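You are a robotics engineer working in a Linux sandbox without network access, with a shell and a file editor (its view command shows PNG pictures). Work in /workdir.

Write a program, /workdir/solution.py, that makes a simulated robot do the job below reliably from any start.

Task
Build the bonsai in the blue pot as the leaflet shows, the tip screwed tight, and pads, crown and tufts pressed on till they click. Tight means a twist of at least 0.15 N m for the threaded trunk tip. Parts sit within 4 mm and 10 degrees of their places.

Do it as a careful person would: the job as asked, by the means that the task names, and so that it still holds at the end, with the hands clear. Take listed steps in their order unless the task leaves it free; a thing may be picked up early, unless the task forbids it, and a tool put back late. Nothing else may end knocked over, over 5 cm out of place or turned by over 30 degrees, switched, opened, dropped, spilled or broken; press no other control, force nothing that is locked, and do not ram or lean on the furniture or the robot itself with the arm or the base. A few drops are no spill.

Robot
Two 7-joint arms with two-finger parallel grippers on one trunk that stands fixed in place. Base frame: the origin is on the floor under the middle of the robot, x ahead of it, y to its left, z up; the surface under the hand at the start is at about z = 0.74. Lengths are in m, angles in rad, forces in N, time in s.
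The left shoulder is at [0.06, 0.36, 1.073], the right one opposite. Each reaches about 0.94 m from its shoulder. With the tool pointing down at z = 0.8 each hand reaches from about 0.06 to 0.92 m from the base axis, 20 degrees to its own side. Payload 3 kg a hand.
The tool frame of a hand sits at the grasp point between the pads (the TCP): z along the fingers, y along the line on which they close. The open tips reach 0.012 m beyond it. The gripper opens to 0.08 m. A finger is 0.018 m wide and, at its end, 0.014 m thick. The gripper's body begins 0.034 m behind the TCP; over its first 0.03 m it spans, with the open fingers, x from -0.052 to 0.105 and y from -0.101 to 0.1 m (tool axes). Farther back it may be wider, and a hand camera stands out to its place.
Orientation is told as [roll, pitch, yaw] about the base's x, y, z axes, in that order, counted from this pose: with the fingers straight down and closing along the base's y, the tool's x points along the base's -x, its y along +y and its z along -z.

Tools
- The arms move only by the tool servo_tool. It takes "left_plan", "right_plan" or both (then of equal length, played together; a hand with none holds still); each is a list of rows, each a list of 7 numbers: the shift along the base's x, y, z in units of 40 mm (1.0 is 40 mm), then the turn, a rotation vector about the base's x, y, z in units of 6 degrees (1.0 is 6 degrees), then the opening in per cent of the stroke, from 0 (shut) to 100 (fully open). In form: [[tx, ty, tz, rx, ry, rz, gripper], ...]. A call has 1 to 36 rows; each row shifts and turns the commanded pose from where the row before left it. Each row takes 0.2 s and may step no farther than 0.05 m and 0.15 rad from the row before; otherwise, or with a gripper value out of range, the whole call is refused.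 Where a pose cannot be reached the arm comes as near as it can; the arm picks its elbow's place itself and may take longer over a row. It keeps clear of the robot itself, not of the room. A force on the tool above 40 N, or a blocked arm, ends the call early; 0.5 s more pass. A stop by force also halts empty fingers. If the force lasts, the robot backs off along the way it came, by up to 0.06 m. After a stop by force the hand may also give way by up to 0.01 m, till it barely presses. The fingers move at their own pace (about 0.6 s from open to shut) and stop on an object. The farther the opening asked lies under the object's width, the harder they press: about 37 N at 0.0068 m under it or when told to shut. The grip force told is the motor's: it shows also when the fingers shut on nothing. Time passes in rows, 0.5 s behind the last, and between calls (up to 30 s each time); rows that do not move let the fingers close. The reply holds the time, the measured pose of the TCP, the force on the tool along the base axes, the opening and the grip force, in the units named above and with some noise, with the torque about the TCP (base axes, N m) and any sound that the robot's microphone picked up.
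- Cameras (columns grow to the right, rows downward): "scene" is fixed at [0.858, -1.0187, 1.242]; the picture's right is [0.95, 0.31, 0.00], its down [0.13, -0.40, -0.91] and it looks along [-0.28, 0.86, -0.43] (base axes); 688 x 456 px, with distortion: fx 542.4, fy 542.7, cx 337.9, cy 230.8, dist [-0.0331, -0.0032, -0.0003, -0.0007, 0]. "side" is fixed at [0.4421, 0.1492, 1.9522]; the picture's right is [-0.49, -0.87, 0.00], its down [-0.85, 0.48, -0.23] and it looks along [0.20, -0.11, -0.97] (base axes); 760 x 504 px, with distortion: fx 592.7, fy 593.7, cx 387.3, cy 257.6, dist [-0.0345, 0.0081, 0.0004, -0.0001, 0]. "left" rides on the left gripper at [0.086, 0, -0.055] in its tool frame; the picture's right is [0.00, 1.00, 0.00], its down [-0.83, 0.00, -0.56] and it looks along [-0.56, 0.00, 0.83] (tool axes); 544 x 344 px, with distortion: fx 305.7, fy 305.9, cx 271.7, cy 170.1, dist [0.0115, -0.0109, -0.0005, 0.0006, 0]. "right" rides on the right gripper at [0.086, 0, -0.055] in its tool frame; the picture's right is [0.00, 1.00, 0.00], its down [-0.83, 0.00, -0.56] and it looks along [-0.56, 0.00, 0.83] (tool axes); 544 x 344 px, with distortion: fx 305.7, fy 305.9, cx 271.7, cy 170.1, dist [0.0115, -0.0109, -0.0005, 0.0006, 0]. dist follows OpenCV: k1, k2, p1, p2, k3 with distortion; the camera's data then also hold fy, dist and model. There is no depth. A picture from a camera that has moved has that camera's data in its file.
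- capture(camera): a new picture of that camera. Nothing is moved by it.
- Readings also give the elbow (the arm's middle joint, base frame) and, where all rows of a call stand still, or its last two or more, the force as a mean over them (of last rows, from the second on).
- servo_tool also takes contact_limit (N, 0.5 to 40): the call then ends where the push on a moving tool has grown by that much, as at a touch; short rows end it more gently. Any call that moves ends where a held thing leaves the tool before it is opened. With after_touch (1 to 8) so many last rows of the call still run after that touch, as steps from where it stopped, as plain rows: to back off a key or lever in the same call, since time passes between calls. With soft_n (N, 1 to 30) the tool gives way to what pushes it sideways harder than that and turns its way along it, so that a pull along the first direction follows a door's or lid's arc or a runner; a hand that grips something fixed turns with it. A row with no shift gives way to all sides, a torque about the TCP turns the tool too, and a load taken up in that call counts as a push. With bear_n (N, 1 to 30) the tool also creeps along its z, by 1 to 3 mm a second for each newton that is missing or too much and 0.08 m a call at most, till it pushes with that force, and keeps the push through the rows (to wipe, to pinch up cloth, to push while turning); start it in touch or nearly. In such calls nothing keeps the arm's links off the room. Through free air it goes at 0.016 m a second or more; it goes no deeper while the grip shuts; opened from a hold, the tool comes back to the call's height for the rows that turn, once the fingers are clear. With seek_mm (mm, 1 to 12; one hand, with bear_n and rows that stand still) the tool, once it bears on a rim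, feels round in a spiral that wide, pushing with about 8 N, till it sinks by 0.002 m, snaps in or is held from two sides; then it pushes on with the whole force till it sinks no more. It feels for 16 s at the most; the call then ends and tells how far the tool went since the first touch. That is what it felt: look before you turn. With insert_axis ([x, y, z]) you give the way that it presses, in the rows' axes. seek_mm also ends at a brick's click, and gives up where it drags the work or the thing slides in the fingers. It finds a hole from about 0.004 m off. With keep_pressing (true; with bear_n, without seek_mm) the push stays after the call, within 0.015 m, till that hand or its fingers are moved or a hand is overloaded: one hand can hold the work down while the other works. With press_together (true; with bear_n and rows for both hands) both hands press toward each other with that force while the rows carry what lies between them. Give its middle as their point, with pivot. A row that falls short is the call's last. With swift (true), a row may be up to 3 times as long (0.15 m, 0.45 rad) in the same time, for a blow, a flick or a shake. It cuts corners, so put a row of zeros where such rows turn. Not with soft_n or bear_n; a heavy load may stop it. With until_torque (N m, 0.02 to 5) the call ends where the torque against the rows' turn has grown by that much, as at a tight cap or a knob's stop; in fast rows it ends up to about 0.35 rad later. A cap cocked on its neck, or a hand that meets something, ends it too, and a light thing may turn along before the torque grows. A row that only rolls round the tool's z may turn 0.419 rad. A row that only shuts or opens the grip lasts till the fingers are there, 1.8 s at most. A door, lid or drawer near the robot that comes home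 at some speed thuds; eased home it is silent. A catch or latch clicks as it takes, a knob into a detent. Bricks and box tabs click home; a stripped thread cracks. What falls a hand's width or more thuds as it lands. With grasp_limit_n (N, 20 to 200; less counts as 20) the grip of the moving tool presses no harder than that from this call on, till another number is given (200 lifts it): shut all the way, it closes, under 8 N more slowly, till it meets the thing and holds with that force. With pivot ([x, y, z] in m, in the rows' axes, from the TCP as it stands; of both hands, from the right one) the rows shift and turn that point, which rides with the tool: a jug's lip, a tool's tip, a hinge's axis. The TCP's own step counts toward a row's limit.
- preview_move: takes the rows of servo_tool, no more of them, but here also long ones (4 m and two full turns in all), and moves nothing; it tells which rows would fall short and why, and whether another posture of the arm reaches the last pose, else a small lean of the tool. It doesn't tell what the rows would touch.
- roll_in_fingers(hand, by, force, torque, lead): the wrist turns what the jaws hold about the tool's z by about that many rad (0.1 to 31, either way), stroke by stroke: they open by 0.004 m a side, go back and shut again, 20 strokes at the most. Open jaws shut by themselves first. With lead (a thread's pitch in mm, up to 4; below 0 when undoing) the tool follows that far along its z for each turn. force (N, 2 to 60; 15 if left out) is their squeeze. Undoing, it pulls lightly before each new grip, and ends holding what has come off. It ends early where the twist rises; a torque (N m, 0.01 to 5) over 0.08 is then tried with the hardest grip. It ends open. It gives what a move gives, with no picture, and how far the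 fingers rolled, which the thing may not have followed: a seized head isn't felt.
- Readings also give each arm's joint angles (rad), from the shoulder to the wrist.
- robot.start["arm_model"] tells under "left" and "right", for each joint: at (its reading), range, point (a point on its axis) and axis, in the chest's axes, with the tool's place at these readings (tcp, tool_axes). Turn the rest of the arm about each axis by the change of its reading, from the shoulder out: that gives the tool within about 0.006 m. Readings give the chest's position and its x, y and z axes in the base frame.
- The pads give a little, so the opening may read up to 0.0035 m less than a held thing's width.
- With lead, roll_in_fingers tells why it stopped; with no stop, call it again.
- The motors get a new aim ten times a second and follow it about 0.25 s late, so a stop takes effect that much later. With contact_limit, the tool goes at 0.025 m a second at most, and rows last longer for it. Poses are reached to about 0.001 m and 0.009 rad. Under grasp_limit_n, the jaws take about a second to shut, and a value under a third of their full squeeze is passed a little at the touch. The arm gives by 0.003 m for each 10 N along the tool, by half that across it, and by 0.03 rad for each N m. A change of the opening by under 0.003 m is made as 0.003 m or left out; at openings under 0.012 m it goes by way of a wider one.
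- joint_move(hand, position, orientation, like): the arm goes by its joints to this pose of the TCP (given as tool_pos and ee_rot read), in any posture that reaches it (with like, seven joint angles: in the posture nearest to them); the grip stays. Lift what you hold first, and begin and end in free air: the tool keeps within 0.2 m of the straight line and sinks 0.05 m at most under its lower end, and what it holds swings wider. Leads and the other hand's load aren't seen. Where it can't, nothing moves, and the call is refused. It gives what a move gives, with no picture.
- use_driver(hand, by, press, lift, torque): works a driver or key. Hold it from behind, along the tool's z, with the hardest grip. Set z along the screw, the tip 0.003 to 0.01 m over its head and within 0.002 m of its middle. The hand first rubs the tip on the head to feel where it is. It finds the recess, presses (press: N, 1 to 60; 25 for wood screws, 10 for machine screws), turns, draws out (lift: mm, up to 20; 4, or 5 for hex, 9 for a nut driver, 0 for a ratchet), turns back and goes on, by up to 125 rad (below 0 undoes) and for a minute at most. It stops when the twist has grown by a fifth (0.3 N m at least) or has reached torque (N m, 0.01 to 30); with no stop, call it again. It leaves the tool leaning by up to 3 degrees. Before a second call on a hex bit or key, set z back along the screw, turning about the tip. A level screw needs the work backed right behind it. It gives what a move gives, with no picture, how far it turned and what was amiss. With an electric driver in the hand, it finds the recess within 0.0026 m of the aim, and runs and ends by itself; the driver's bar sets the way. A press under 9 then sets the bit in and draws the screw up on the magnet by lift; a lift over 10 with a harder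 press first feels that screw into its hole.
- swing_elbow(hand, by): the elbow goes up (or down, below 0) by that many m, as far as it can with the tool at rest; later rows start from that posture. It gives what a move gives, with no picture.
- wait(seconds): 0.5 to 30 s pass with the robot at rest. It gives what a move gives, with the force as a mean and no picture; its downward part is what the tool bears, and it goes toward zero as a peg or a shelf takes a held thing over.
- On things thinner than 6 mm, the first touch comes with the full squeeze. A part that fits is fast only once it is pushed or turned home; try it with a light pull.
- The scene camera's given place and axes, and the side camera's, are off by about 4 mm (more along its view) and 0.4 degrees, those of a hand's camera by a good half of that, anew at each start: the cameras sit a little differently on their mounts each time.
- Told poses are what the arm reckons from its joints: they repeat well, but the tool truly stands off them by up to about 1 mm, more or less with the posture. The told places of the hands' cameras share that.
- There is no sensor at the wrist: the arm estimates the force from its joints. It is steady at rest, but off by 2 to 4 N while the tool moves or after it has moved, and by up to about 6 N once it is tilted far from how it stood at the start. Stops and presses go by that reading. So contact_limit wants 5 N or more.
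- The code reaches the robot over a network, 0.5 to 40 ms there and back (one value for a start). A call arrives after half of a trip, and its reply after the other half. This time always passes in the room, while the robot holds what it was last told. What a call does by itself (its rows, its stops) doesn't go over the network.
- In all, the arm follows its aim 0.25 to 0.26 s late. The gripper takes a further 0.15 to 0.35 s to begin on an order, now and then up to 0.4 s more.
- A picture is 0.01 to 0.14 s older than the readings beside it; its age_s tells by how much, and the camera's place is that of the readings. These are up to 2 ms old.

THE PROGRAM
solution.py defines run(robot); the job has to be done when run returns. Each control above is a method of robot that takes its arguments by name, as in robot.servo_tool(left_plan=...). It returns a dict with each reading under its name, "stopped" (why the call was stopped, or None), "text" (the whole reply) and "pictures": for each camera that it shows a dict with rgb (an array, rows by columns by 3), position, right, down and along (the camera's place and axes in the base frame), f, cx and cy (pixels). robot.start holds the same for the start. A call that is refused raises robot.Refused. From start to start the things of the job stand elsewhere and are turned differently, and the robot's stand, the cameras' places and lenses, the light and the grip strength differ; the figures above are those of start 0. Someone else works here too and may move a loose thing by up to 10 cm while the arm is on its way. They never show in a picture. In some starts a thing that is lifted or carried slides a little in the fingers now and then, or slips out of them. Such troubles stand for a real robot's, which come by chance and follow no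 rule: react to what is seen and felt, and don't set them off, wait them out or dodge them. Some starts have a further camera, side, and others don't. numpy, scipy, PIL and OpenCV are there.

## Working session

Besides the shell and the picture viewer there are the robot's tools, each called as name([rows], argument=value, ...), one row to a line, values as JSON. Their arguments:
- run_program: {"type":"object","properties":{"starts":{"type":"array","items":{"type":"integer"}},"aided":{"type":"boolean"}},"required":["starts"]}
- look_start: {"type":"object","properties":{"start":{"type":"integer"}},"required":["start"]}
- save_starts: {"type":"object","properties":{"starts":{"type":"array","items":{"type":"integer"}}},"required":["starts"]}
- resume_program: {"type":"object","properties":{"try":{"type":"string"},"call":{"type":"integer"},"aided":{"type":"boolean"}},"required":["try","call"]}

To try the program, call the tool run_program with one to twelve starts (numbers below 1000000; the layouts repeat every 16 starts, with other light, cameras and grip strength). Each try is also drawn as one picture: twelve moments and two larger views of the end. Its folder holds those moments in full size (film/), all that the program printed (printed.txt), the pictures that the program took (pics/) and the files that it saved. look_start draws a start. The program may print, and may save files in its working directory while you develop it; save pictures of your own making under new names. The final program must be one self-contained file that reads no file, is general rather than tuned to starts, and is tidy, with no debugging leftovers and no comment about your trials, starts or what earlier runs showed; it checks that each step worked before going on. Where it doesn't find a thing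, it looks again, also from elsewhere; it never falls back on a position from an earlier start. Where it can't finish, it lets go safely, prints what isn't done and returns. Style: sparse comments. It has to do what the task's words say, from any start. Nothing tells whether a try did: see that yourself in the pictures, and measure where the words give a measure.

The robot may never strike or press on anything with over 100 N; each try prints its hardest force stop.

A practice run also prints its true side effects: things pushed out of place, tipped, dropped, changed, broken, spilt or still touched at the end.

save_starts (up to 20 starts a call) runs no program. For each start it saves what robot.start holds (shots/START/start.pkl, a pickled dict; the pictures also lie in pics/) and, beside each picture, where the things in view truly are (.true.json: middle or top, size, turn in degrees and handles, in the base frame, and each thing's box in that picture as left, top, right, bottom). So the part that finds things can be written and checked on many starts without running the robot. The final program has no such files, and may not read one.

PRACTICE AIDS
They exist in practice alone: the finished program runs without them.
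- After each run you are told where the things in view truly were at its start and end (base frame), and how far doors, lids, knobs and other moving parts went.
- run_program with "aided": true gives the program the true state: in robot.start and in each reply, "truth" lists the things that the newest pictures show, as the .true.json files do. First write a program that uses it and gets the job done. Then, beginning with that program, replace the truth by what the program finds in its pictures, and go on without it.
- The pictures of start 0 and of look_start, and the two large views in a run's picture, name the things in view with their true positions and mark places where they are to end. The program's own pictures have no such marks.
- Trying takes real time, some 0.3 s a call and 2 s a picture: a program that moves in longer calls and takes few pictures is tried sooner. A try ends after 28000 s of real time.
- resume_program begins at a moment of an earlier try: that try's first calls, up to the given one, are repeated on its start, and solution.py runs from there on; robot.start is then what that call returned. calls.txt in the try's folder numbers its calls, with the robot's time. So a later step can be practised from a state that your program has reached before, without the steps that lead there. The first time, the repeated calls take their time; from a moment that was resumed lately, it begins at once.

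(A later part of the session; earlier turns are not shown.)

```bash
cd /workdir; cat src/c_view.py src/d_arm.py
```

```text
# ---------------------------------------------------------------- pictures and edge fitting

MOUNT_SPREAD = np.array([0.003, 0.003, 0.003, 0.005, 0.005, 0.005, 0.0015])


def ramp(x, low, high):
    return np.clip((x - low) / (high - low), 0, 1)


def stone_colour(view, red, blue, bright):
    """Greyer than the table round about, and not in deep shade."""
    around = [cv2.resize(cv2.medianBlur(np.uint8(np.clip(x[::3, ::3], 0, 255)), 31), x.shape[::-1]).astype(np.float32)
              for x in (blue * 250 + 128, bright * 150)]
    greyer = blue - np.maximum((around[0] - 128) / 250, -0.02)
    return ramp(greyer, 0.02, 0.06) * ramp(np.abs(red), 0.16, 0.1) * ramp(bright * 150 / (around[1] + 1), 0.55, 0.75)


COLOURS = {
    "table": lambda view, r, b, v: ramp(np.abs(r), 0.2, 0.12) * ramp(np.abs(b - 0.06), 0.26, 0.18) * ramp(v, 0.5, 0.65),
    "board": lambda view, r, b, v: ramp(np.abs(r - 0.2), 0.2, 0.14) * ramp(np.abs(b + 0.4), 0.28, 0.22) * ramp(v, 0.5, 0.65),
    "rim": lambda view, r, b, v: ramp(b - r, 0.15, 0.4) * ramp(r, 0, -0.1),
    "leaf": lambda view, r, b, v: ramp(r, -0.12, -0.26) * ramp(b, 0, -0.12),
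    "lime": lambda view, r, b, v: ramp(r, -0.12, -0.26) * ramp(b - r, -0.05, -0.3),
    "tuft": lambda view, r, b, v: ramp(r, 0.22, 0.38) * ramp(b, 0.16, 0.27),
    "bark": lambda view, r, b, v: ramp(v, 0.68, 0.48) * ramp(r - b, 0.05, 0.17) * ramp(r, 0, 0.1),
    "red": lambda view, r, b, v: ramp(r, 0.6, 0.8) * ramp(np.abs(b), 0.27, 0.17) * ramp(v, 0.35, 0.5),
    "yellow": lambda view, r, b, v: ramp(b, -0.55, -0.75) * ramp(np.abs(r - 0.05), 0.25, 0.15) * ramp(v, 0.45, 0.6),
    "blue": lambda view, r, b, v: ramp(b, 0.3, 0.48) * ramp(r, -0.15, -0.28) * ramp(v, 0.4, 0.55),
    "orange": lambda view, r, b, v: ramp(r, 0.33, 0.48) * ramp(b, -0.25, -0.42) * ramp(v, 0.45, 0.6),
    "white": lambda view, r, b, v: ramp(np.abs(r + 0.02), 0.18, 0.1) * ramp(b, -0.02, 0.06) * ramp(v, 0.6, 0.9),
    "stone": stone_colour,
}


class View:
    """A picture with its camera; `mount` is the hand's shared correction of the told camera pose."""

    def __init__(self, picture, mount, gain, tool, width, load=None):
        self.rgb = cv2.GaussianBlur(np.asarray(picture["rgb"], np.float32), (0, 0), 0.6)
        self.size = np.array(self.rgb.shape[1::-1])
        axes = np.array([picture[k] for k in ("right", "down", "along")], float).T
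        self.told = pose(Rotation.from_matrix(axes).as_matrix(), picture["position"])
        self.told_focal = np.array([picture["f"], picture.get("fy", picture["f"])], float)
        self.centre = np.array([picture["cx"], picture["cy"]], float)
        self.dist = np.array(picture.get("dist", np.zeros(5)), float)
        self.mount, self.gain, self.tool, self.width, self.load = mount, gain, tool, width, load
        self.layers = {}

    @property
    def camera(self):
        return self.told @ nudged(np.eye(4), self.mount[:6])

    @property
    def focal(self):
        return self.told_focal * (1 + self.mount[6])

    def local(self, points):
        camera = self.camera
        return (np.asarray(points, float) - camera[:3, 3]) @ camera[:3, :3]

    def project(self, points):
        q = self.local(points)
        z = np.maximum(q[..., 2], 1e-3)
        x, y = q[..., 0] / z, q[..., 1] / z
        k1, k2, p1, p2, k3 = self.dist
        r2 = np.minimum(x * x + y * y, 1.5)
        k = 1 + r2 * (k1 + r2 * (k2 + r2 * k3))
        xy = np.stack([x * k + 2 * p1 * x * y + p2 * (r2 + 2 * x * x),
                       y * k + 2 * p2 * x * y + p1 * (r2 + 2 * y * y)], -1)
        return xy * self.focal + self.centre

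    def rays(self, pixels):
        matrix = np.array([[self.focal[0], 0, self.centre[0]], [0, self.focal[1], self.centre[1]], [0, 0, 1]])
        xy = cv2.undistortPoints(np.asarray(pixels, float).reshape(-1, 1, 2), matrix, self.dist).reshape(-1, 2)
        return unit(np.c_[xy, np.ones(len(xy))] @ self.camera[:3, :3].T)

    def at_height(self, pixels, z):
        rays, eye = self.rays(pixels), self.camera[:3, 3]
        return eye + rays * ((z - eye[2]) / np.minimum(rays[:, 2], -0.05))[:, None]

    def inside(self, uv, margin=2):
        return np.all((uv >= margin) & (uv <= self.size - 1 - margin), -1)

    def sample(self, uv, image=None):
        image = self.rgb if image is None else image
        grid = np.asarray(uv, np.float32).reshape(len(uv), -1, 2)
        values = cv2.remap(image, grid, None, cv2.INTER_LINEAR, borderMode=cv2.BORDER_REPLICATE)
        return values.reshape(uv.shape[:-1] + image.shape[2:])

    def paint(self, canvas, points, value):
        if np.all(self.local(points)[:, 2] > 0.005):
            corners = np.clip(self.project(points), -3000, 3000).astype(np.float32)
            cv2.fillConvexPoly(canvas, np.int32(cv2.convexHull(corners) * 16), value, shift=4)

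    @cached_property
    def colour(self):
        """Redness, blueness and brightness, all against the table's."""
        rgb = self.rgb * np.float32(self.gain) + 0.03
        return np.log(rgb[..., 0] / rgb[..., 1]), np.log(rgb[..., 2] / rgb[..., 1]), rgb.max(-1)

    def layer(self, name):
        """How well each pixel has the named colour, from 0 to 1."""
        if name not in self.layers:
            self.layers[name] = COLOURS[name](self, *self.colour)
        return self.layers[name]

    def mask(self, bodies=()):
        """The pixels behind the hand's own fingers, what they hold, and the given convex bodies."""
        bodies = [*bodies, *(apply(self.tool, piece) for piece in finger_pieces(self.width))]
        if self.load is not None:
            kind, hold = self.load
            bodies += MODELS[kind].bodies(self.tool @ hold)
        mask = np.zeros(self.rgb.shape[:2], np.uint8)
        for body in bodies:
            self.paint(mask, body, 1)
        return cv2.dilate(mask, np.ones((9, 9), np.uint8)) > 0

    def from_tool(self):
        """The same picture in the tool's frame, with the load unmasked."""
        view = copy(self)
        view.told, view.tool, view.load = inverse(self.tool) @ self.told, np.eye(4), None
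        return view


def outline(view, model, T, hidden=None, spacing=2.5):
    """Visible contour samples of a model: (corner a, corner b, blend, image normal, material)."""
    world = apply(T, model.points)
    uv = view.project(world)
    ahead = view.local(world)[:, 2] > 0.005
    layer = np.zeros(view.rgb.shape[:2], np.uint8)
    found = []
    for material, index in model.pieces:
        if not ahead[index].all() or np.abs(uv[index]).max() > 3000:
            continue
        hull = index[cv2.convexHull(uv[index].astype(np.float32), returnPoints=False).ravel()]
        cv2.fillConvexPoly(layer, np.int32(uv[hull] * 16), material, shift=4)
        if material == BLANK:
            continue
        after = np.roll(hull, -1)
        side = uv[after] - uv[hull]
        length = np.linalg.norm(side, axis=1) + 1e-9
        ends = np.cumsum(length)
        along = np.arange(spacing / 2, ends[-1], spacing)
        k = np.searchsorted(ends, along)
        normal = side[k, ::-1] / length[k, None] * [1, -1]
        found.append((hull[k], after[k], 1 - (ends[k] - along) / length[k], normal, np.full(len(k), material)))
    if not found:
        return None
    a, b, blend, normal, material = (np.concatenate(x) for x in zip(*found))
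    at = uv[a] + (uv[b] - uv[a]) * blend[:, None]
    keep = view.inside(at, 4)
    inner, outer = (np.int32(np.clip(at + normal * s, 0, view.size - 1) + 0.5) for s in (-1.5, 2))
    keep &= (layer[inner[:, 1], inner[:, 0]] == material) & (layer[outer[:, 1], outer[:, 0]] != material)
    beyond = layer[outer[:, 1], outer[:, 0]]
    keep &= beyond != BLANK
    for covering, covered in COVERS:
        keep &= (material != covered) | (beyond != covering)
    if hidden is not None:
        keep &= ~hidden[inner[:, 1], inner[:, 0]] & ~hidden[outer[:, 1], outer[:, 0]]
    return tuple(x[keep] for x in (a, b, blend, normal, material)) if keep.any() else None


def edge_strength(view, at, normal, material, offsets):
    """How much like the material's border the picture looks at each offset along the normals."""
    steps = np.r_[offsets[0] - 1, offsets[0] - 0.5, offsets, offsets[-1] + 0.5, offsets[-1] + 1]
    line = at[:, None] + normal[:, None] * steps[:, None]
    across = normal[:, None, ::-1] * [1, -1]
    colour = sum(view.sample(line + across * k) for k in (-1, 0, 1)) / 3
    change = colour[:, :-4] - colour[:, 4:]
    level = (colour[:, :-4] + colour[:, 4:]).mean(-1) / 2 + 25
    strength = np.zeros(change.shape[:2])
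    for m in np.unique(material):
        rows, mix = material == m, MATERIALS[m]
        strength[rows] = change[rows] @ mix if np.any(mix) else np.linalg.norm(change[rows], axis=-1) * 0.6
    return strength, level


def find_edges(view, at, normal, material, reach):
    """The nearest clear border along each normal: (pixels, weights)."""
    offsets = np.arange(-reach, reach + 0.1, 0.5)
    strength, level = edge_strength(view, at, normal, material, offsets)
    peak = (strength[:, 1:-1] >= strength[:, :-2]) & (strength[:, 1:-1] > strength[:, 2:])
    contrast = (strength / level)[:, 1:-1]
    merit = peak * np.clip(contrast, 0, 0.5) * np.exp(-0.5 * (offsets[1:-1] / (0.7 * reach)) ** 2)
    best, rows = merit.argmax(1), np.arange(len(at))
    low, mid, high = (strength[rows, best + k] for k in range(3))
    offset = offsets[best + 1] + 0.25 * (high - low) / np.maximum(2 * mid - low - high, 1e-6)
    weight = (merit[rows, best] > 0) * np.clip((contrast[rows, best] - 0.03) / 0.12, 0, 1)
    return at + normal * np.where(weight > 0, offset, 0)[:, None], weight


class Fit:
    """A fitted pose, and for each contour sample its material and whether it was seen."""

    def __init__(self, T, material=(), seen=(), latest=0):
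        self.T, self.material, self.seen, self.latest = T, np.array(material), np.array(seen), latest

    def share(self, *materials):
        seen = self.seen[np.isin(self.material, materials)] if materials else self.seen
        return float(seen.mean()) if len(seen) else 0.0

    def belied(self, least):
        """Whether the latest picture should show the contour but shows less than that share of it."""
        return self.latest > 15 and self.seen[-self.latest:].mean() < least


def fit_pose(model, start, views, spread, reaches=(6, 4, 3, 2), hidden=None, mounts=(), fingers=False):
    """Slides the model's contours onto the pictures' edges.

    spread is the doubt about the start (shift, turn); `mounts` are refined too, if asked with the fingers' help."""
    T = start
    hidden = hidden or [view.mask() for view in views]
    spread = np.concatenate([spread] + [MOUNT_SPREAD] * len(mounts))
    for reach in reaches:
        blocks = [edge_equations(view, model, T, mask, reach, mounts) for view, mask in zip(views, hidden)]
        blocks += [edge_equations(view.from_tool(), finger_model(view.width), None, None, reach, mounts)
                   for view in views if fingers]
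        blocks = [block for block in blocks if block is not None]
        if not blocks:
            return Fit(T)
        J, miss, weight, noise, material = (np.concatenate(x) for x in zip(*blocks))
        offset = np.concatenate([difference(T, start), *mounts])
        step = np.zeros(len(spread))
        for _ in range(5):
            w = (weight / noise) ** 2 / (1 + ((miss + J @ step) / np.maximum(noise, reach / 4)) ** 2) / 4
            step = -np.linalg.solve((J.T * w) @ J + np.diag(spread ** -2), (J.T * w) @ miss + offset / spread ** 2)
        T = nudged(T, step[:6])
        for i, mount in enumerate(mounts):
            mount += step[6 + 7 * i:13 + 7 * i]
    return Fit(T, material, (weight > 0.2) & (np.abs(miss + J @ step) < 1.5 * noise), len(blocks[-1][0]))


def edge_equations(view, model, T, hidden, reach, mounts):
    """Per contour sample: its miss's derivatives, the miss, its weight, noise and material. No T: a fixed model."""
    steps, T = ([], np.eye(4)) if T is None else (np.eye(6) * 1e-5, T)
    samples = outline(view, model, T, hidden)
    if samples is None:
        return None
    a, b, blend, normal, material = samples
    local = model.points[a] + (model.points[b] - model.points[a]) * blend[:, None]
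    at = view.project(apply(T, local))
    noise = np.hypot(0.4, ROUGHNESS[material] * view.focal[0] / view.local(apply(T, local))[:, 2])
    edge, weight = find_edges(view, at, normal, material, max(reach, np.round(2 * np.median(noise))))
    J = np.zeros((len(at), 6 + 7 * len(mounts)))
    for i, step in enumerate(steps):
        J[:, i] = ((view.project(apply(nudged(T, step), local)) - at) * normal).sum(1) / 1e-5
    for k, mount in enumerate(mounts):
        for i in range(7 if mount is view.mount else 0):
            mount[i] += 1e-5
            J[:, 6 + 7 * k + i] = ((view.project(apply(T, local)) - at) * normal).sum(1) / 1e-5
            mount[i] -= 1e-5
    return J, ((at - edge) * normal).sum(1), weight, noise, material


# ---------------------------------------------------------------- reach and clearance

class Chain:
    """An arm's kinematics, for many postures at once."""

    def __init__(self, model, chest):
        self.at, self.range = np.array(model["at"]), np.array(model["range"])
        self.axis = unit(np.array(model["axis"]) @ chest[:3, :3].T)
        self.point = apply(chest, model["point"])
        self.tool = chest @ pose(Rotation.from_matrix(np.array(model["tool_axes"]).T).as_matrix(), model["tcp"])
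        shoulder, elbow, wrist = self.point[[1, 3, 5]]
        self.wrist, self.span = apply(inverse(self.tool), wrist), norm(elbow - shoulder) + norm(wrist - elbow)

    def within_reach(self, goals):
        """A quick test: whether the stretched arm is long enough."""
        shoulder = np.einsum("nji,nj->ni", goals[:, :3, :3], self.point[1] - goals[:, :3, 3])
        aside = np.linalg.norm(shoulder[:, :2], axis=1) - norm(self.wrist[:2])
        return np.hypot(aside, shoulder[:, 2] - self.wrist[2]) < self.span

    def forward(self, q):
        """Tool poses, and each joint's axis and a point on it."""
        T = np.tile(np.eye(4), (len(q), 1, 1))
        axes, points, step = np.zeros((len(q), 7, 3)), np.zeros((len(q), 7, 3)), T.copy()
        for j, (axis, point) in enumerate(zip(self.axis, self.point)):
            axes[:, j], points[:, j] = T[:, :3, :3] @ axis, T[:, :3, :3] @ point + T[:, :3, 3]
            step[:, :3, :3] = Rotation.from_rotvec(np.outer(q[:, j] - self.at[j], axis)).as_matrix()
            step[:, :3, 3] = point - step[:, :3, :3] @ point
            T = T @ step
        return T @ self.tool, axes, points

    def solve(self, goals, seed=None):
        """Postures for the goals with the elbow up, and how far each keeps from the joints' ends (below 0: missed)."""
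        low, high = self.range.T
        q = np.tile(self.at if seed is None else seed, (len(goals), 1))
        for _ in range(30):
            T, axes, points = self.forward(q)
            spin = Rotation.from_matrix(goals[:, :3, :3] @ T[:, :3, :3].transpose(0, 2, 1)).as_rotvec()
            miss = np.c_[goals[:, :3, 3] - T[:, :3, 3], 0.3 * spin]
            J = np.concatenate([np.cross(axes, T[:, None, :3, 3] - points), 0.3 * axes], -1)
            drift = -q * [0, 0, 0.3, 0, 0.05, 0, 0]
            rest = miss - np.einsum("nji,nj->ni", J, drift)
            step = drift + (J @ np.linalg.solve(J.transpose(0, 2, 1) @ J + 4e-4 * np.eye(6), rest[..., None]))[..., 0]
            q = q + step / np.maximum(np.abs(step[:, :6]).max(1, keepdims=True) / 0.35, 1)
            q[:, :6] = np.clip(q[:, :6], low[:6] + [0, 0, 0, STRAIGHT, 0, 0], high[:6])
        middle = (low[6] + high[6]) / 2
        q[:, 6] = (q[:, 6] - middle + np.pi) % (2 * np.pi) - np.pi + middle
        slack = np.minimum(q - low - [0, 0, 0, STRAIGHT, 0, 0, 0], high - q).min(1)
        missed = np.linalg.norm(miss, axis=1)
        return np.clip(q, low, high), np.where(missed < 0.002, slack, -missed)

    def links(self, q):
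        """Balls that cover the wrist and the forearm."""
        _, axes, points = self.forward(q)
        wrist, elbow, side = points[:, 5], points[:, 3], axes[:, 5]
        centres = [wrist + (elbow - wrist) * along + side * aside
                   for along in (0, 0.25, 0.5, 0.75) for aside in (-0.06, 0, 0.06)]
        return np.concatenate([np.stack(centres, 1), np.full((len(q), len(centres), 1), 0.057)], -1)


STRAIGHT = 0.42  # the elbow's reading, above its lower end, at full stretch
# The hand in the tool frame, as boxes (x0, x1, y0, y1, z0, z1) with a rounding radius, in mm.
HAND_BOXES = [(-20, 20, -101, 101, -45, -34, 0), (-27, 27, -102, 102, -60, -45, 0), (-32, 32, -103, 103, -107, -60, 0),
              (-53, -28, -16, 16, -85, -44, 0), (73, 106, -16, 16, -86, -50, 0), (28, 55, -8, 8, -102, -78, 0),
              (55, 80, -8, 8, -92, -68, 0), (-25, 25, -92, 92, -140, -107, 0), (0, 0, 0, 0, -215, -112, 46)]


def hand_boxes(width):
    """The middles, half sizes and radii of the fingers' and the hand's boxes."""
    y = width / 2 / MM
    fingers = [(-x, x, *sorted((s * (y + y0), s * (y + y1))), z0, z1, 0) for s in (-1, 1)
               for x, y0, y1, z0, z1 in ((9.5, 0, 15, -10, 12), (10, 4, 21, -20, -10), (11, 8, 27, -34, -20))]
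    boxes = np.array(fingers + HAND_BOXES, float) * MM
    return (boxes[:, 1:6:2] + boxes[:, 0:6:2]) / 2, (boxes[:, 1:6:2] - boxes[:, 0:6:2]) / 2, boxes[:, 6]


def placed(T, balls):
    return np.c_[apply(T, balls[:, :3]), balls[:, 3]]


def hand_height(tools, width):
    """For each tool pose, the height of the hand's lowest point."""
    centre, half, radius = hand_boxes(width)
    up = tools[:, 2, :3]
    return (tools[:, 2, 3, None] + up @ centre.T - np.abs(up) @ half.T - radius).min(1)


def hand_gap(tools, width, balls):
    """For each tool pose, the least distance from the hand to the balls."""
    centre, half, radius = hand_boxes(width)
    gap = np.full(len(tools), 0.1)
    for i, T in enumerate(tools):
        local = (balls[:, :3] - T[:3, 3]) @ T[:3, :3]
        near = np.all(np.abs(local - [0.026, 0, -0.125]) < np.array([0.12, 0.145, 0.18]) + balls[:, 3:], 1)
        if near.any():
            outside = np.abs(local[near, None] - centre) - half
            depth = np.linalg.norm(np.maximum(outside, 0), axis=-1) + np.minimum(outside.max(-1), 0)
            gap[i] = (depth - radius - balls[near, 3:]).min()
    return gap


def ball_gap(movers, balls):
    """For each set of moving balls, its least distance to the fixed ones."""
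    if not len(balls):
        return np.full(len(movers), 0.1)
    return np.array([(cdist(m[:, :3], balls[:, :3]) - m[:, 3:] - balls[:, 3]).min() for m in movers])
```

```bash
cd /workdir; cat src/e_hand.py src/f_find.py
```

```text
# ---------------------------------------------------------------- one arm with its hand and camera

FAST, SLOW, CREEP = 0.04, 0.005, 0.002  # m a row
TOUCH = 8.0
OPEN = 0.08


class Trouble(Exception):
    """A step went wrong and has to be begun afresh."""


class Hand:
    def __init__(self, robot, name, readings):
        self.robot, self.name, self.readings = robot, name, readings
        chest = pose(np.array(robot.start["chest axes"]).T, robot.start["chest position"])
        self.chain = Chain(robot.start["arm_model"][name], chest)
        self.side = 1 if name == "left" else -1
        self.mount, self.gain = np.zeros(7), np.ones(3)
        self.aim, self.opening = self.tool, OPEN
        self.part = self.hold = self.seen = None  # what is held, its pose in the tool frame, and as the camera has it
        self.gripped, self.clicked = 0.0, False
        self.camera = inverse(self.tool) @ self.view(robot.start["pictures"][name]).told

    @property
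    def tool(self):
        R = Rotation.from_euler("xyz", self.readings[self.name + "_ee_rot"]).as_matrix()
        return pose(R @ DOWNWARD, self.readings[self.name + "_tool_pos"])

    @property
    def width(self):
        return self.readings[self.name + "_gripper_width"]

    @property
    def joints(self):
        return np.array(self.readings[self.name + "_joint angles"])

    @property
    def lost(self):
        return self.part is not None and self.width < max(self.gripped - 0.009, 0.002)

    def note(self, reply):
        self.readings.update(reply)
        self.clicked |= any(sound in str(reply.get("heard")) for sound in ("snap", "click"))
        if reply["stopped"]:
            self.aim = self.tool
        return reply

    def play(self, steps, **options):
        rows = [[*map(float, d[:3] / 0.04), *map(float, np.degrees(d[3:]) / 6), float(100 * self.opening / OPEN)]
                for d in steps]
        for first in range(0, len(rows), 36):
            reply = self.note(self.robot.servo_tool(**{self.name + "_plan": rows[first:first + 36]}, **options))
            if reply["stopped"]:
                break
        return reply

    def follow(self, *legs, **options):
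        """Goes straight from pose to pose; each leg is a pose and the length of its rows."""
        lag = difference(self.tool, self.aim)
        at, steps = nudged(self.aim, lag * (0.3 if norm(lag[:3]) < 0.002 else 1)), []
        for T, step in legs:
            d = difference(T, at)
            n = int(max(1, np.ceil(norm(d[:3]) / step), np.ceil(norm(d[3:]) / 0.14)))
            at, steps = T, steps + [d / n] * n
        self.aim = at
        return self.play(steps, **options)

    def go(self, T, step=FAST):
        if self.follow((T, step))["stopped"]:
            raise Trouble(f"the {self.name} arm met something")

    def settle(self, T):
        for _ in range(3):
            self.go(T, 0.015)
            if norm(difference(self.tool, T)[:3]) < 0.0006:
                break

    def feel(self, T):
        """Goes to T slowly, ending at a touch; tells how far it stayed off."""
        way = T[:3, 3] - self.tool[:3, 3]
        near = [(shifted(T, -unit(way) * 0.014), SLOW)] if norm(way) > 0.018 else []
        self.follow(*near, (T, CREEP), contact_limit=TOUCH)
        return norm(T[:3, 3] - self.tool[:3, 3])

    def rise(self, by, step=0.015):
        self.go(shifted(self.tool, UP * by), step)

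    def jaws(self, opening):
        self.opening = min(opening, OPEN)
        self.play([np.zeros(6)])

    def press(self, force, seek=0):
        """Bears straight down, feeling round for a hole if asked."""
        options = {"seek_mm": seek} if seek else {}
        self.play([np.zeros(6)] * (3 if seek else 7), bear_n=force, insert_axis=[0, 0, -1], **options)
        self.aim = self.tool

    def twist(self, torque, squeeze):
        """Grips and turns clockwise a little; tells whether the twist grew to that torque."""
        self.opening = 0.0
        self.play([np.zeros(6)], grasp_limit_n=squeeze)
        reply = self.play([np.r_[0, 0, 0, -0.05 * UP]] * 14, until_torque=torque)
        self.aim = self.tool
        return "torque" in str(reply["stopped"])

    def turn_wrist(self, angle):
        """Turns the last joint to that reading."""
        by, axis = angle - self.joints[6], self.chain.forward(self.joints[None])[1][0, 6]
        rows = int(abs(by) / 0.14) + 1
        self.play([np.r_[0, 0, 0, axis * by / rows]] * rows)
        self.aim = self.tool

    def view(self, picture):
        return View(picture, self.mount, self.gain, self.tool, self.width, self.part and (self.part.kind, self.hold))

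    def look(self):
        return self.view(self.robot.capture(camera=self.name)["pictures"][self.name])

    def as_balls(self):
        """The hand and forearm as an obstacle to the other arm."""
        body = balls_at(apply(self.tool, [[0.02, y, z] for y in (-0.06, 0.06) for z in (-0.04, -0.12)]), 0.09)
        return np.vstack([body, self.chain.links(self.joints[None])[0]])

    def rate(self, tools, width, balls, floor, top):
        """The cost of coming down on each pose from `top` above it: tight room, strained joints and crossing over count."""
        room, slack = np.full((2, len(tools)), 1.0)
        alive = np.flatnonzero((hand_height(tools, width) > floor + 0.0012) & self.chain.within_reach(tools))
        for rise in (0, top, *np.arange(0.012, top, 0.018)):
            poses = pose(None, UP * rise) @ tools[alive]
            room[alive] = np.minimum(room[alive], hand_gap(poses, width, balls) + 0.002 * (rise == 0))
            alive, poses = alive[room[alive] > 0.0028], poses[room[alive] > 0.0028]
            if len(alive) and rise in (0, top):
                postures, spare = self.chain.solve(poses)
                slack[alive] = np.minimum(slack[alive], spare)
                room[alive] = np.minimum(room[alive], self.arm_gap(postures, balls, floor))
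                alive = alive[(room[alive] > 0.0028) & (slack[alive] > 0.1)]
        cost = np.full(len(tools), np.inf)
        cost[alive] = (0.8 * ramp(room, 0.008, 0.003) + 0.1 * ramp(room, 0.03, 0) + 0.7 * ramp(slack, 0.5, 0.1)
                       + ramp(-self.side * tools[:, 1, 3], 0.05, 0.4))[alive]
        return cost

    def clears(self, tool, balls, floor):
        tools = np.array([tool, shifted(tool, UP * 0.02)])
        return hand_height(tools, self.opening)[0] > floor and hand_gap(tools, self.opening, balls).min() > -0.0005

    def arm_gap(self, postures, balls, floor):
        links = self.chain.links(postures)
        return np.minimum(ball_gap(links, balls[balls[:, 2] > floor + 0.03]), links[..., 2].min(1) - floor - 0.09) - 0.005

    def travel(self, goal, balls, floor):
        """Goes up, across by the joints and down, no higher than it takes to keep clear."""
        best, width = None, max(self.width, self.opening)
        for height in floor + np.arange(0.06, 0.45, 0.03):
            ends = np.array([shifted(T, UP * max(0, height - T[2, 3])) for T in (self.tool, goal)])
            first, last = self.chain.solve(ends[:1], self.joints)[0], self.chain.solve(ends[1:])[0]
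            postures = first + np.linspace(0, 1, int(np.abs(last - first).max() / 0.03) + 3)[:, None] * (last - first)
            tools = self.chain.forward(postures)[0]
            room = np.min([hand_gap(tools, width, balls), hand_height(tools, width) - floor,
                           self.arm_gap(postures, balls, floor)], 0)
            if self.part is not None:
                load = np.array([placed(T @ self.hold, BALLS[self.part.kind]) for T in tools])
                room = np.minimum(room, np.minimum(ball_gap(load, balls), load[..., 2].min(1) - floor - 0.02))
            along = np.linalg.norm(tools[:, None, :3, 3] - ends[:, :3, 3], axis=-1).min(1)
            turned = np.minimum(*(np.abs(postures - q).max(1) for q in (first, last)))
            spare = (room - np.minimum(0.002 + 0.5 * along + 0.05 * turned, 0.022)).min()
            if best is None or spare > best[0]:
                best = spare, tools
            if spare > 0:
                break
        spare, tools = best
        if spare < -0.015:
            raise Trouble(f"no clear way for the {self.name} arm")
        self.run_through(tools, goal)

    def unwind(self):
        """Brings the elbow back up where the arm has drifted into another posture."""
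        posture = self.chain.solve(self.tool[None])[0][0]
        if np.abs(posture - self.joints).max() > 0.5:
            self.note(self.robot.joint_move(hand=self.name, position=list(self.readings[self.name + "_tool_pos"]),
                                            orientation=list(self.readings[self.name + "_ee_rot"]), like=posture.tolist()))
            self.aim = self.tool

    def run_through(self, tools, goal):
        way = [tools[0]]
        for T, after in zip(tools[1:], tools[2:]):
            d = difference(after, way[-1])
            if norm(d[:3]) > FAST or norm(d[3:]) > 0.14:
                way.append(T)
        legs = [(way[0], 0.03)] + [(T, FAST) for T in way + [tools[-1]] * 2] + [(goal, 0.025)]
        if self.follow(*legs)["stopped"]:
            raise Trouble(f"the {self.name} arm met something")
        if norm(difference(self.tool, goal)[:3]) > 0.003:
            self.go(goal)
        miss = difference(self.tool, goal)
        if norm(miss[:3]) > 0.006 or norm(miss[3:]) > 0.05:
            raise Trouble(f"the {self.name} arm fell short")


# ---------------------------------------------------------------- finding things on the table

CELL = 0.0025
TABLE_HEIGHT, BOARD_HEIGHT = 0.74, 0.009
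TIP_LEAN = np.radians(112)  # the tip rests on its taper


class Grid:
    """A patch of the table seen from above."""

    def __init__(self, low, high):
        self.low = np.array(low, float)
        self.xy = np.stack(np.meshgrid(*(np.arange(a, b, CELL) for a, b in zip(low, high)), indexing="ij"), -1)

    def at(self, z):
        return np.dstack([self.xy, np.full(self.xy.shape[:2], z)])

    def fuse(self, views, hidden, z, *names):
        """The named colours at height z, averaged over the views; near, steep views count most."""
        points = self.at(z)
        total, weights = np.zeros((len(names), *points.shape[:2])), np.full(points.shape[:2], 1e-6)
        for view, mask in zip(views, hidden):
            uv, way = view.project(points), view.camera[:3, 3] - points
            weight = view.inside(uv) * (1 - view.sample(uv, np.float32(mask)))
            weight = weight * (0.3 * way[..., 2] / (way ** 2).sum(-1)) ** 3
            for layer, name in zip(total, names):
                layer += weight * view.sample(uv, view.layer(name))
            weights += weight
        return total / weights

    def peaks(self, score, least, apart):
        """The cells of a score's peaks, the highest first."""
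        score, found = score.copy(), []
        while score.max() > least and len(found) < 16:
            best = np.unravel_index(score.argmax(), score.shape)
            found.append(best)
            score[np.linalg.norm(self.xy - self.xy[best], axis=-1) < apart] = 0
        return found


def disc_mean(image, radius):
    n = int(radius / CELL) + 1
    kernel = ramp(np.hypot(*np.mgrid[-n:n + 1, -n:n + 1]), radius / CELL + 0.5, radius / CELL - 0.5)
    return cv2.filter2D(image, -1, kernel / kernel.sum())


def largest_patch(mask):
    _, labels, stats, _ = cv2.connectedComponentsWithStats(np.uint8(mask))
    return labels == 1 + stats[1:, cv2.CC_STAT_AREA].argmax() if mask.any() else mask


def table_colour(views):
    points = Grid((0.45, -0.45), (0.85, 0.45)).at(TABLE_HEIGHT)
    pixels = np.vstack([view.sample(uv)[view.inside(uv)] for view in views for uv in [view.project(points)]])
    pixels = pixels[(pixels.mean(1) > 0.8 * np.median(pixels.mean(1))) & (pixels[:, 2] > 0.6 * pixels[:, 0])]
    return np.median(pixels[pixels.max(1) <= max(250, np.percentile(pixels.max(1), 15))], axis=0)


def find_table(views, hidden):
    """The table top's least and greatest x and y."""
    grid = Grid((0.1, -0.95), (1.05, 0.95))
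    top = largest_patch(disc_mean(grid.fuse(views, hidden, TABLE_HEIGHT, "table")[0], 0.005) > 0.5)
    rows, columns = (np.flatnonzero(top.sum(axis) > 0.25 * top.sum(axis).max()) for axis in (1, 0))
    return grid.xy[rows[0], columns[0]], grid.xy[rows[-1], columns[-1]]


def find_board(grid, views, hidden):
    """The outline of the wooden board, or None."""
    patch = largest_patch(disc_mean(grid.fuse(views, hidden, TABLE_HEIGHT + BOARD_HEIGHT, "board")[0], 0.005) > 0.5)
    if patch.sum() * CELL ** 2 < 0.015:
        return None
    return cv2.boxPoints(cv2.minAreaRect(np.float32(grid.xy[patch] / MM))) * MM


def find_leaflet(views, rng):
    """The corners of the leaning leaflet, from features matched between pictures, or None."""
    sift, points = cv2.SIFT_create(), [np.zeros((0, 3))]
    features = [sift.detectAndCompute(cv2.resize(np.uint8(v.rgb[..., 1]), None, fx=2, fy=2), None) for v in views]
    for (a, (keys_a, looks_a)), (b, (keys_b, looks_b)) in combinations(zip(views, features), 2):
        if min(len(keys_a), len(keys_b)) < 2:
            continue
        matches = [m for m, n in cv2.BFMatcher().knnMatch(looks_a, looks_b, k=2) if m.distance < 0.8 * n.distance]
        if not matches:
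            continue
        ray_a = a.rays(np.array([keys_a[m.queryIdx].pt for m in matches]) / 2 - 0.25)
        ray_b = b.rays(np.array([keys_b[m.trainIdx].pt for m in matches]) / 2 - 0.25)
        base, normal = b.camera[:3, 3] - a.camera[:3, 3], np.cross(ray_a, ray_b)
        depth = (np.cross(base, ray_b) * normal).sum(1) / ((normal ** 2).sum(1) + 1e-9)
        good = (np.abs(unit(normal) @ base) < 0.004) & (np.linalg.norm(normal, axis=1) > 0.15) & (depth > 0.1)
        points.append((a.camera[:3, 3] + ray_a * depth[:, None])[good])
    points = np.vstack(points)
    points = points[(np.abs(points[:, 2] - TABLE_HEIGHT - 0.16) < 0.14) & (np.abs(points[:, 0] - 0.9) < 0.35)]
    best = []
    for _ in range(600 if len(points) > 20 else 0):
        p = rng.choice(points, 3, replace=False)
        normal = unit(np.cross(p[1] - p[0], p[2] - p[0]))
        if 0.3 < abs(normal[2]) < 0.8:
            best = max(best, points[np.abs((points - p[0]) @ normal) < 0.005], key=len)
    if len(best) < 20:
        return None
    middle = best.mean(0)
    normal = np.linalg.svd(best - middle, full_matrices=False)[2][2]
    across = unit(np.cross(UP, normal))
    upward = np.cross(normal, across)
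    low, high = np.percentile((best - middle) @ across, [1, 99])
    margin = max(0.02, (LEAFLET_WIDTH - high + low) / 2 + 0.005)
    foot = middle - upward * (middle[2] - TABLE_HEIGHT) / upward[2]
    return np.array([foot + across * side + upward * up for side in (low - margin, high + margin) for up in (0, 0.32)])


def find_pot(grid, views, hidden):
    """The pot's rough pose from its blue rim round green moss, up to half a turn, or None."""
    rim, moss = np.float32(grid.fuse(views, hidden, TABLE_HEIGHT + RIM_TOP * MM, "rim", "leaf"))
    rim, n = disc_mean(rim, 0.004), int(0.13 / CELL)
    offsets = np.dstack(np.mgrid[-n:n + 1, -n:n + 1]) * CELL
    best = 0.55, None
    for yaw in np.radians(np.arange(0, 180, 3)):
        edge = (np.abs(offsets @ yawed(yaw)[:2, :2]) - np.array(POT_HALF) * MM + 0.003).max(-1)
        score = sum(cv2.filter2D(image, -1, kernel / kernel.sum(), borderType=cv2.BORDER_CONSTANT) for image, kernel in
                    ((rim, np.abs(edge) < 0.003), (moss, np.abs(edge + 0.015) < 0.008)))
        if score.max() > best[0]:
            place = grid.xy[np.unravel_index(score.argmax(), score.shape)]
            best = score.max(), pose(yawed(yaw), [*place, TABLE_HEIGHT])
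    return best[1]


def best_views(views, hidden, point, count=3):
    """The nearest, steepest views that show the point, with their masks."""
    around = point + ring(0, 0, 0, 0.02, 6)

    def merit(pair):
        view, mask = pair
        uv, way = view.project(around), view.camera[:3, 3] - point
        return np.mean(view.inside(uv) * (1 - view.sample(uv, np.float32(mask)))) ** 3 * way[2] / (way @ way)

    return tuple(map(list, zip(*sorted(zip(views, hidden), key=merit, reverse=True)[:count])))


def doubt(across, height, tilt, yaw):
    return np.array([across, across, height, tilt, tilt, yaw])


def fit_best(kind, starts, views, hidden, spread, reaches=(5, 3, 2)):
    return max((fit_pose(MODELS[kind], T, views, spread, reaches, hidden=hidden) for T in starts), key=Fit.share)


def section_starts(name, disc, views, hidden, floor):
    """The likeliest poses of a section whose disc is at that point, by how well its twigs lie on bark."""
    _, top, _, twigs = SECTIONS[name]
    middle = np.array([*top[:2], SECTION_HEIGHT]) * MM
    spine = np.vstack([twig_line(nodes)[0][2:] for nodes in twigs]) * MM - middle
    leans = [np.zeros(3), *ring(0, 0, 0, 0.17, 6), *ring(0, 0, 0, 0.34, 10)]
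    turns = np.array([yawed(yaw) @ turn(lean) for yaw in np.radians(np.arange(0, 360, 4)) for lean in leans])
    points = disc + spine @ turns.transpose(0, 2, 1)
    score = -20 * np.maximum(floor - points[..., 2].min(1), 0) + turns[:, 2, 2]
    for view, mask in zip(views, hidden):
        uv = view.project(points)
        seen = view.inside(uv) * (1 - view.sample(uv, np.float32(mask)))
        lines = cv2.GaussianBlur(view.layer("bark"), (0, 0), 1) - cv2.GaussianBlur(view.layer("bark"), (0, 0), 8)
        score += 1.5 * (seen * (view.sample(uv, lines) - 0.05)).mean(1)
    return [pose(R, disc - R @ middle) for R in turns[np.argsort(-score)[:3]]]


def grounded(kind, T, floor):
    return shifted(T, UP * (floor - apply(T, MODELS[kind].points)[:, 2].min()))


def resting(kind, xy, floor, tilt=0.0, yaw=0.0):
    """The pose of a round part with its middle over xy."""
    R = yawed(yaw) @ turn([0, tilt, 0])
    return grounded(kind, pose(R, np.r_[xy, 0] - R @ UP * PROFILES[kind][-1][0] * 0.45 * MM), floor)


class Part:
    def __init__(self, kind, T):
        self.kind, self.T = kind, T


def find_parts(grid, views, hidden, floor_at, wanted):
    """The loose parts of the wanted kinds."""
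    floor = floor_at(grid.low)
    leaf, lime, tuft, stone, bark, *ground = grid.fuse(views, hidden, floor + 0.014,
                                                       "leaf", "lime", "tuft", "stone", "bark", "table", "board")
    tuft = tuft * (disc_mean(np.maximum(*ground), 0.035) > 0.25)
    parts = []
    for cell in grid.peaks(disc_mean(leaf, 0.022), 0.5, 0.04):
        kind = "crown" if disc_mean(lime, 0.018)[cell] > 0.55 else "pad"
        parts.append(Part(kind, resting(kind, grid.xy[cell], floor_at(grid.xy[cell]))))
    parts += [Part("tuft", resting("tuft", grid.xy[cell], floor_at(grid.xy[cell])))
              for cell in grid.peaks(disc_mean(tuft, 0.012) - disc_mean(tuft, 0.035), 0.35, 0.025)]

    names = [name for name in SECTIONS if name in wanted]
    for name, colour in zip(names, grid.fuse(views, hidden, floor + 0.03, *names)):
        score = disc_mean(colour, SECTIONS[name][2] * MM) * ramp(disc_mean(bark, 0.03), 0.02, 0.1)
        fits = []
        for cell in grid.peaks(score - disc_mean(colour, 0.03), 0.15, 0.03)[:3]:
            disc = np.r_[grid.xy[cell], floor_at(grid.xy[cell]) + SECTION_HEIGHT * MM]
            near = best_views(views, hidden, disc)
            fits.append(fit_best(name, section_starts(name, disc, *near, floor), *near, doubt(0.005, 0.005, 0.2, 0.1)))
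        parts += [Part(name, fit.T) for fit in sorted(fits, key=Fit.share)[-1:] if fit.share() > 0.45]

    def unclaimed(colour, radius, least):
        taken = np.vstack([[9, 9, 9, 0]] + [placed(part.T, BALLS[part.kind]) for part in parts])
        cells = grid.peaks(disc_mean(colour, radius) - disc_mean(colour, 0.035), least, 0.025)
        return [cell for cell in cells if np.linalg.norm(taken[:, :2] - grid.xy[cell], axis=1).min() > 0.007]

    def fit_at(cell, kind, postures, spread):
        xy = grid.xy[cell]
        return fit_best(kind, [resting(kind, xy, floor_at(xy), *posture) for posture in postures],
                        *best_views(views, hidden, np.r_[xy, floor]), spread, (6, 5, 3, 2))

    if "tip" in wanted:
        postures = [(0, 0)] + [(TIP_LEAN, yaw) for yaw in np.radians(np.arange(0, 360, 30))]
        fits = [fit_at(cell, "tip", postures, doubt(0.004, 0.002, 0.1, 0.3)) for cell in unclaimed(bark, 0.011, 0.25)[:4]]
        parts += [Part("tip", grounded("tip", fit.T, floor_at(fit.T[:2, 3])))
                  for fit in sorted(fits, key=Fit.share)[-1:] if fit.share() > 0.45]

    rocks, cells = [kind for kind in HOLLOWS if kind in wanted], unclaimed(stone, 0.009, 0.25)[:6]
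    if rocks and cells:
        fits = [[fit_at(cell, kind, [(0, 0)], doubt(0.004, 0.0005, 0.01, 0.001)) for kind in rocks] for cell in cells]
        radii = np.sqrt([disc_mean(stone, 0.022)[cell] for cell in cells]) * 23
        merit = np.array([[fit.share() for fit in row] for row in fits]) - 2 * np.abs(
            np.log(radii[:, None] / [HOLLOWS[kind][2] for kind in rocks]))
        parts += [Part(rocks[k], fits[i][k].T) for i, k in zip(*linear_sum_assignment(-merit)) if merit[i, k] > 0]
    return parts
```

```bash
cd /workdir; cat src/g_bench.py src/h_plan.py
```

```text
# ---------------------------------------------------------------- what is known of the bench

STAGE = (0.5, 0.0)


class Bench:
    def __init__(self):
        self.floor, self.pot = TABLE_HEIGHT, None
        self.table = self.leaflet = self.board = None
        self.fixtures = self.reserved = np.zeros((0, 4))
        self.loose, self.built = [], []

    def on_board(self, xy, margin=0.0):
        return self.board is not None and cv2.pointPolygonTest(
            np.float32(self.board), tuple(map(float, xy)), True) > -margin

    def floor_at(self, xy):
        return self.floor + BOARD_HEIGHT * self.on_board(xy)

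    def parts(self, kind):
        """The loose parts of a kind, the nearest to the pot first."""
        return sorted((part for part in self.loose if part.kind == kind), key=self.distance)

    def distance(self, part):
        return norm(part.T[:2, 3] - self.pot[:2, 3])

    def balls(self, without=(), built=None, pot=None):
        """All obstacles but the given loose parts; `built` and `pot` look ahead to a later state."""
        pot = self.pot if pot is None else pot
        parts = [placed(part.T, BALLS[part.kind]) for part in self.loose if part not in without]
        if pot is not None:
            parts += [placed(pot @ step.seat, BALLS[step.kind]) for step in built or self.built]
            parts.append(placed(pot, POT_BALLS))
        return np.vstack([self.fixtures, *parts])

    def swept(self, goal):
        """The room that the pot takes on its way to the goal."""
        way = difference(goal, self.pot)
        return np.vstack([placed(nudged(self.pot, way * t), POT_BALLS[POT_BALLS[:, 2] < MOSS * MM + 0.001])
                          for t in np.linspace(0, 1, int(norm(way[:3]) / 0.02) + 3)])

    def in_way(self, balls):
        return [part for part in self.loose if ball_gap([placed(part.T, BALLS[part.kind])], balls)[0] < 0.005]

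    def pot_spots(self, around, radii):
        """Poses round about to which the pot can slide; first those with little in the way, and toward the robot."""
        spots = []
        for radius, way, yaw in product(radii, np.radians([0, 30, -30, 60, -60, 90, -90]), np.radians([0, 20, -20])):
            T = nudged(around, np.r_[-radius * yawed(way)[:, 0], UP * yaw])
            swept = self.swept(T)
            outline = swept[(swept[:, 2] < self.floor + 0.02)]
            if not any(self.on_board(p[:2], 0.002) for p in outline[::2]) and ball_gap([outline], self.fixtures)[0] > -0.002:
                spots.append((len(self.in_way(swept)) + abs(way) + abs(yaw) + 20 * radius, T))
        return [T for _, T in sorted(spots, key=lambda spot: spot[0])]

    def pot_model(self, only=None):
        """The pot with all that is built, or `only` one step's part in its own frame; the rest just hides things."""
        stack = sum(step.kind in SECTIONS for step in self.built)
        pieces = tray_pieces()
        if not any(step.kind == "tip" for step in self.built):
            pieces += rod_pieces(min(STUMP_TOP + SECTION_PITCH * stack, ROD_TOP - 1))
        if only:
            pieces = [(BLANK, points) for _, points in pieces]
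        for step in self.built:
            shown = step is only if only else step.kind in SECTIONS
            swell = 1 if shown or step.kind in SECTIONS else 1.08
            pieces += [(material if shown else BLANK, points * swell + step.seat[:3, 3] / MM)
                       for material, points in part_pieces(step.kind)]
        return Model([(material, points - (only.seat[:3, 3] / MM if only else 0)) for material, points in pieces])

    def hidden(self, view, pot=False):
        """The mask of the hand, the leaflet and, if asked, the pot."""
        bodies = []
        if self.leaflet is not None:
            bodies.append(np.vstack([self.leaflet, self.leaflet * [1, 1, 0] + UP * self.floor]))
        if pot:
            x, y = POT_HALF
            bodies += [apply(self.pot, box(-x, x, -y, y, 0, RIM_TOP) * MM), *self.pot_model().bodies(self.pot)]
        return view.mask(bodies)

    def map_fixtures(self, views):
        leaflet = find_leaflet(views, np.random.default_rng(0))
        self.leaflet = self.leaflet if leaflet is None else leaflet
        hidden = [self.hidden(view) for view in views]
        self.table = find_table(views, hidden)
        self.board = find_board(Grid(*self.table), views, hidden)
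        self.map_obstacles()

    def map_obstacles(self):
        balls = [np.zeros((0, 4))]
        if self.leaflet is not None:
            sides = [spaced(self.leaflet[i:i + 2], 0.014) for i in (0, 2)]
            lines = [*zip(*sides), *((p, [*p[:2], self.floor]) for side in sides for p in side)]
            behind = unit((self.leaflet[1] - self.leaflet[0]) * [1, 1, 0]) * 0.006
            balls += [balls_at(spaced(line, 0.014) + behind, 0.008) for line in lines]
        if self.board is not None:
            corners = np.c_[self.board, np.full(4, self.floor + BOARD_HEIGHT - 0.003)]
            balls.append(balls_at(spaced([*corners, corners[0]], 0.006), 0.0035))
            balls += [balls_at(spaced([p, p + corners[3] - corners[0]], 0.013), 0.003) for p in spaced(corners[:2], 0.013)]
        self.fixtures = np.vstack(balls)

    def find_pot(self, views):
        hidden = [self.hidden(view) for view in views]
        rough = find_pot(Grid(*self.table), views, hidden)
        starts = [] if rough is None else [shifted(rough, UP * (self.floor - rough[2, 3])) @ pose(yawed(flip))
                                           for flip in (0, np.pi)]
        fits = []
        for T in starts + [self.pot] * (self.pot is not None):
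            near, masks = best_views(views, hidden, T[:3, 3], 4)
            fits.append(fit_pose(self.pot_model(), T, near, doubt(0.006, 0.001, 0.002, 0.06), (8, 6, 4, 3), masks))
        fits = [fit for fit in fits if fit.share(RIM) > 0.3]
        if fits:
            self.pot = max(fits, key=lambda fit: fit.share(IN_MOSS, STEEL, BARK, DISC)).T
        return bool(fits)

    def find_parts(self, views, wanted):
        low, high = self.table
        hidden = [self.hidden(view, pot=True) for view in views]
        known, self.loose = self.loose, []
        for new in find_parts(Grid(low - 0.005, high - 0.01), views, hidden, self.floor_at, wanted):
            part = next((old for old in known if old.kind == new.kind and old not in self.loose
                         and norm(old.T[:2, 3] - new.T[:2, 3]) < 0.025), new)
            part.T = new.T
            self.loose.append(part)

    def free_spots(self, part, tilt):
        """Poses with that tilt on the bare table: roomy, and near the middle where both hands reach."""
        grid = Grid(*self.table)
        last = np.array(grid.xy.shape[:2]) - 1
        free = np.pad(np.ones(last - 1, np.uint8), 1)
        cells = np.int32(np.clip((np.vstack([self.balls([part]), self.reserved])[:, :2] - grid.low) / CELL, 0, last))
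        free[cells[:, 0], cells[:, 1]] = 0
        room = cv2.distanceTransform(free, cv2.DIST_L2, 5) * CELL
        places = grid.xy[::6, ::6].reshape(-1, 2)
        under_tree = ramp(np.linalg.norm(places - apply(self.pot, np.r_[ROD, 0] * MM)[:2], axis=1), 0.24, 0.16)
        spots = []
        for yaw in np.arange(12) * np.pi / 6:
            T = grounded(part.kind, pose(yawed(yaw) @ turn([0, tilt, 0])), self.floor)
            points = apply(T, MODELS[part.kind].points[::5])
            cells = np.int32(np.clip((places[:, None] + points[:, :2] - grid.low) / CELL, 0, last))
            least = room[cells[..., 0], cells[..., 1]].min(1)
            merit = np.minimum(least, 0.05) - 0.1 * (np.linalg.norm(places - STAGE, axis=1) + under_tree)
            merit[least < 0.02] = -np.inf
            for _ in range(4):
                if np.isfinite(merit.max()):
                    place = places[merit.argmax()]
                    spots += [shifted(T, [*place, 0]) @ pose(yawed(spin)) for spin in (0, np.pi)[:1 + (tilt > 0)]]
                    merit[np.linalg.norm(places - place, axis=1) < 0.06] = -np.inf
        return np.reshape(spots, (-1, 4, 4))


# ---------------------------------------------------------------- choosing how to carry a part

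# the height on a part's axis at which the pads close, and its width there, in mm
GRIPS = {"large rock": (19, 36), "medium rock": (15, 28.5), "small rock": (13, 22.5), "tuft": (9, 28), "pad": (9, 51.5),
         "crown": (11, 57.5), "tip": (9, 26.5), "red": (14, 41), "yellow": (14, 37.5), "blue": (14, 35),
         "white": (14, 32), "orange": (14, 29.5)}
COLLAR_WIDTH, ROD_WIDTH = 0.013, 0.009
PLAY_TO_PICK, PLAY_TO_LEAVE = 0.009, 0.005
HIGH, LOW = 0.11, 0.045  # heights to look from
YAWS = np.array([pose(yawed(yaw)) for yaw in np.radians(np.arange(0, 360, 10))])


def grip_point(kind):
    height = GRIPS[kind][0]
    foot, top = np.array(SECTIONS[kind][:2])[:, :2] if kind in SECTIONS else np.zeros((2, 2))
    return np.r_[foot + (top - foot) * height / SECTION_HEIGHT, height] * MM


class Hold:
    """A part's pose in the tool frame, its width there, and how far above its seat the hand has to let it go."""

    def __init__(self, cost, T, width, drop=0.0):
        self.cost, self.T, self.width, self.drop = cost, T, width, drop


def holds_at(point, width, turns, leans, touches):
    """Holds of a point; `touches` are where it meets the pads, as the tool's x and z in mm."""
    for lean, (x, z), (cost, R) in product(leans, touches, turns):
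        R = turn([0, np.radians(lean), 0]) @ DOWNWARD @ R
        yield Hold(cost + abs(lean) / 90 + (abs(x) + z - 2.5) / 12, pose(R, np.array([x, 0, z]) * MM - R @ point), width)


def round_holds(kind, rough):
    leans = [0, *(s * lean for lean in (8, 15, 22, 29, 36, 43, 55, 65, 75, 85, 95, 105, 115) for s in (-1, 1))]
    turns = [(0.0, np.eye(3))] + [(1.0, turn([roll, 0, 0])) for roll in (-0.2, 0.2) if rough]
    return holds_at(grip_point(kind), GRIPS[kind][1] * MM, turns, leans, [(0, 2.5), (0, 5), (0, 7.5), (-4, 8), (4, 8)])


def section_holds(kind, rough):
    # a slanted trunk tips in jaws that close along its slant
    slants = np.abs(YAWS[:, 1, :2] @ np.subtract(*SECTIONS[kind][:2])[:2])
    turns = [(0.1 * slant + (slant > 1.8), T[:3, :3]) for slant, T in zip(slants, YAWS) if rough or slant < 1.8]
    leans = (0, -15, 15, -28, 28, -41)
    groups = [(holds_at(grip_point(kind), GRIPS[kind][1] * MM, turns, leans, [(0, 2.5), (0, 5), (0, 8), (0, 11)]),
               twig_balls(kind))]
    for nodes in SECTIONS[kind][3] if rough else ():
        collar = np.r_[nodes[-1][:2], PEG_FOOT - 1.5] * MM
        groups.append((holds_at(collar, COLLAR_WIDTH, [(1.5, T[:3, :3]) for T in YAWS], leans, [(0, 7)]), BALLS[kind]))
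    for group, body in groups:
        for hold in group:
            tools = np.array([shifted(inverse(hold.T), UP * rise) for rise in (0, 0.012, 0.03)])
            if hand_gap(tools, hold.width + PLAY_TO_PICK, body).min() > 0.0025:
                yield hold


def drop_of(hold, entry):
    """How far a section is above its seat when the rod through it comes near the hand."""
    depths = np.arange(0.03, entry, 0.003)
    tools = np.array([shifted(inverse(hold.T), -UP * depth) for depth in depths]).reshape(-1, 4, 4)
    blocked = depths[hand_gap(tools, OPEN, balls_at([0, 0, 0], 0.0055)) < 0.002]
    return entry - blocked[0] + 0.003 if len(blocked) else 0.0


@cache
def holds(kind, entry=None):
    """The ways to hold a part for a seat with that entry, or else just to move it aside; the best first."""
    options = list((section_holds if kind in SECTIONS else round_holds)(kind, entry is None))
    for hold in options if entry and kind in SECTIONS else ():
        hold.drop = drop_of(hold, entry)
        hold.cost += hold.drop / 0.05
    return sorted(options, key=lambda hold: hold.cost)


def pot_holds():
    turns = [(0.2 * (k % 2), yawed(k * np.pi / 2)) for k in range(4)]
    options = holds_at(np.r_[ROD, ROD_TOP - 11] * MM, ROD_WIDTH, turns, (0, -15, 15, -28), [(0, 2.5)])
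    return sorted(options, key=lambda hold: hold.cost)


def equivalents(kind, T):
    """The poses that a part cannot be told from."""
    if kind in SECTIONS:
        return T[None]
    spins = YAWS if tilt_of(T) < 0.5 else np.vstack([YAWS, YAWS @ pose(yawed(np.radians(5)))])
    return pose(yawed(heading(T[:3, 2])) @ turn([0, tilt_of(T), 0]), T[:3, 3]) @ spins


class Visit:
    """Poses of a part, at one of which the hand is to take or leave it among these obstacles."""

    def __init__(self, poses, balls, floor, play=PLAY_TO_PICK, entry=0.0):
        self.poses, self.balls, self.floor, self.play, self.entry = poses, balls, floor, play, entry

    def costs(self, hand, hold):
        tools = pose(None, UP * hold.drop * (self.entry > 0)) @ self.poses @ inverse(hold.T)
        return hand.rate(tools, hold.width + self.play, self.balls, self.floor, HIGH + max(self.entry - hold.drop, 0))


class Plan:
    """A hand, its hold, and the part's poses at the first and the last visit."""

    def __init__(self, cost, hand, hold, poses):
        self.cost, self.hand, self.hold, self.start, self.goal = cost, hand, hold, poses[0], poses[-1]


def plan_carry(hands, options, *visits, enough=0.0):
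    """The cheapest hand and hold that serve all the visits (or any that cost less than `enough`), or None."""
    best, least = None, np.inf
    for hold, hand in product(options, hands):
        if hold.cost > least - 0.1 or least < enough:
            break
        total, poses = hold.cost, []
        for visit in visits:
            costs = visit.costs(hand, hold)
            total += costs.min()
            poses.append(visit.poses[costs.argmin()])
            if total >= least:
                break
        else:
            best, least = Plan(total, hand, hold, poses), total
    return best
```

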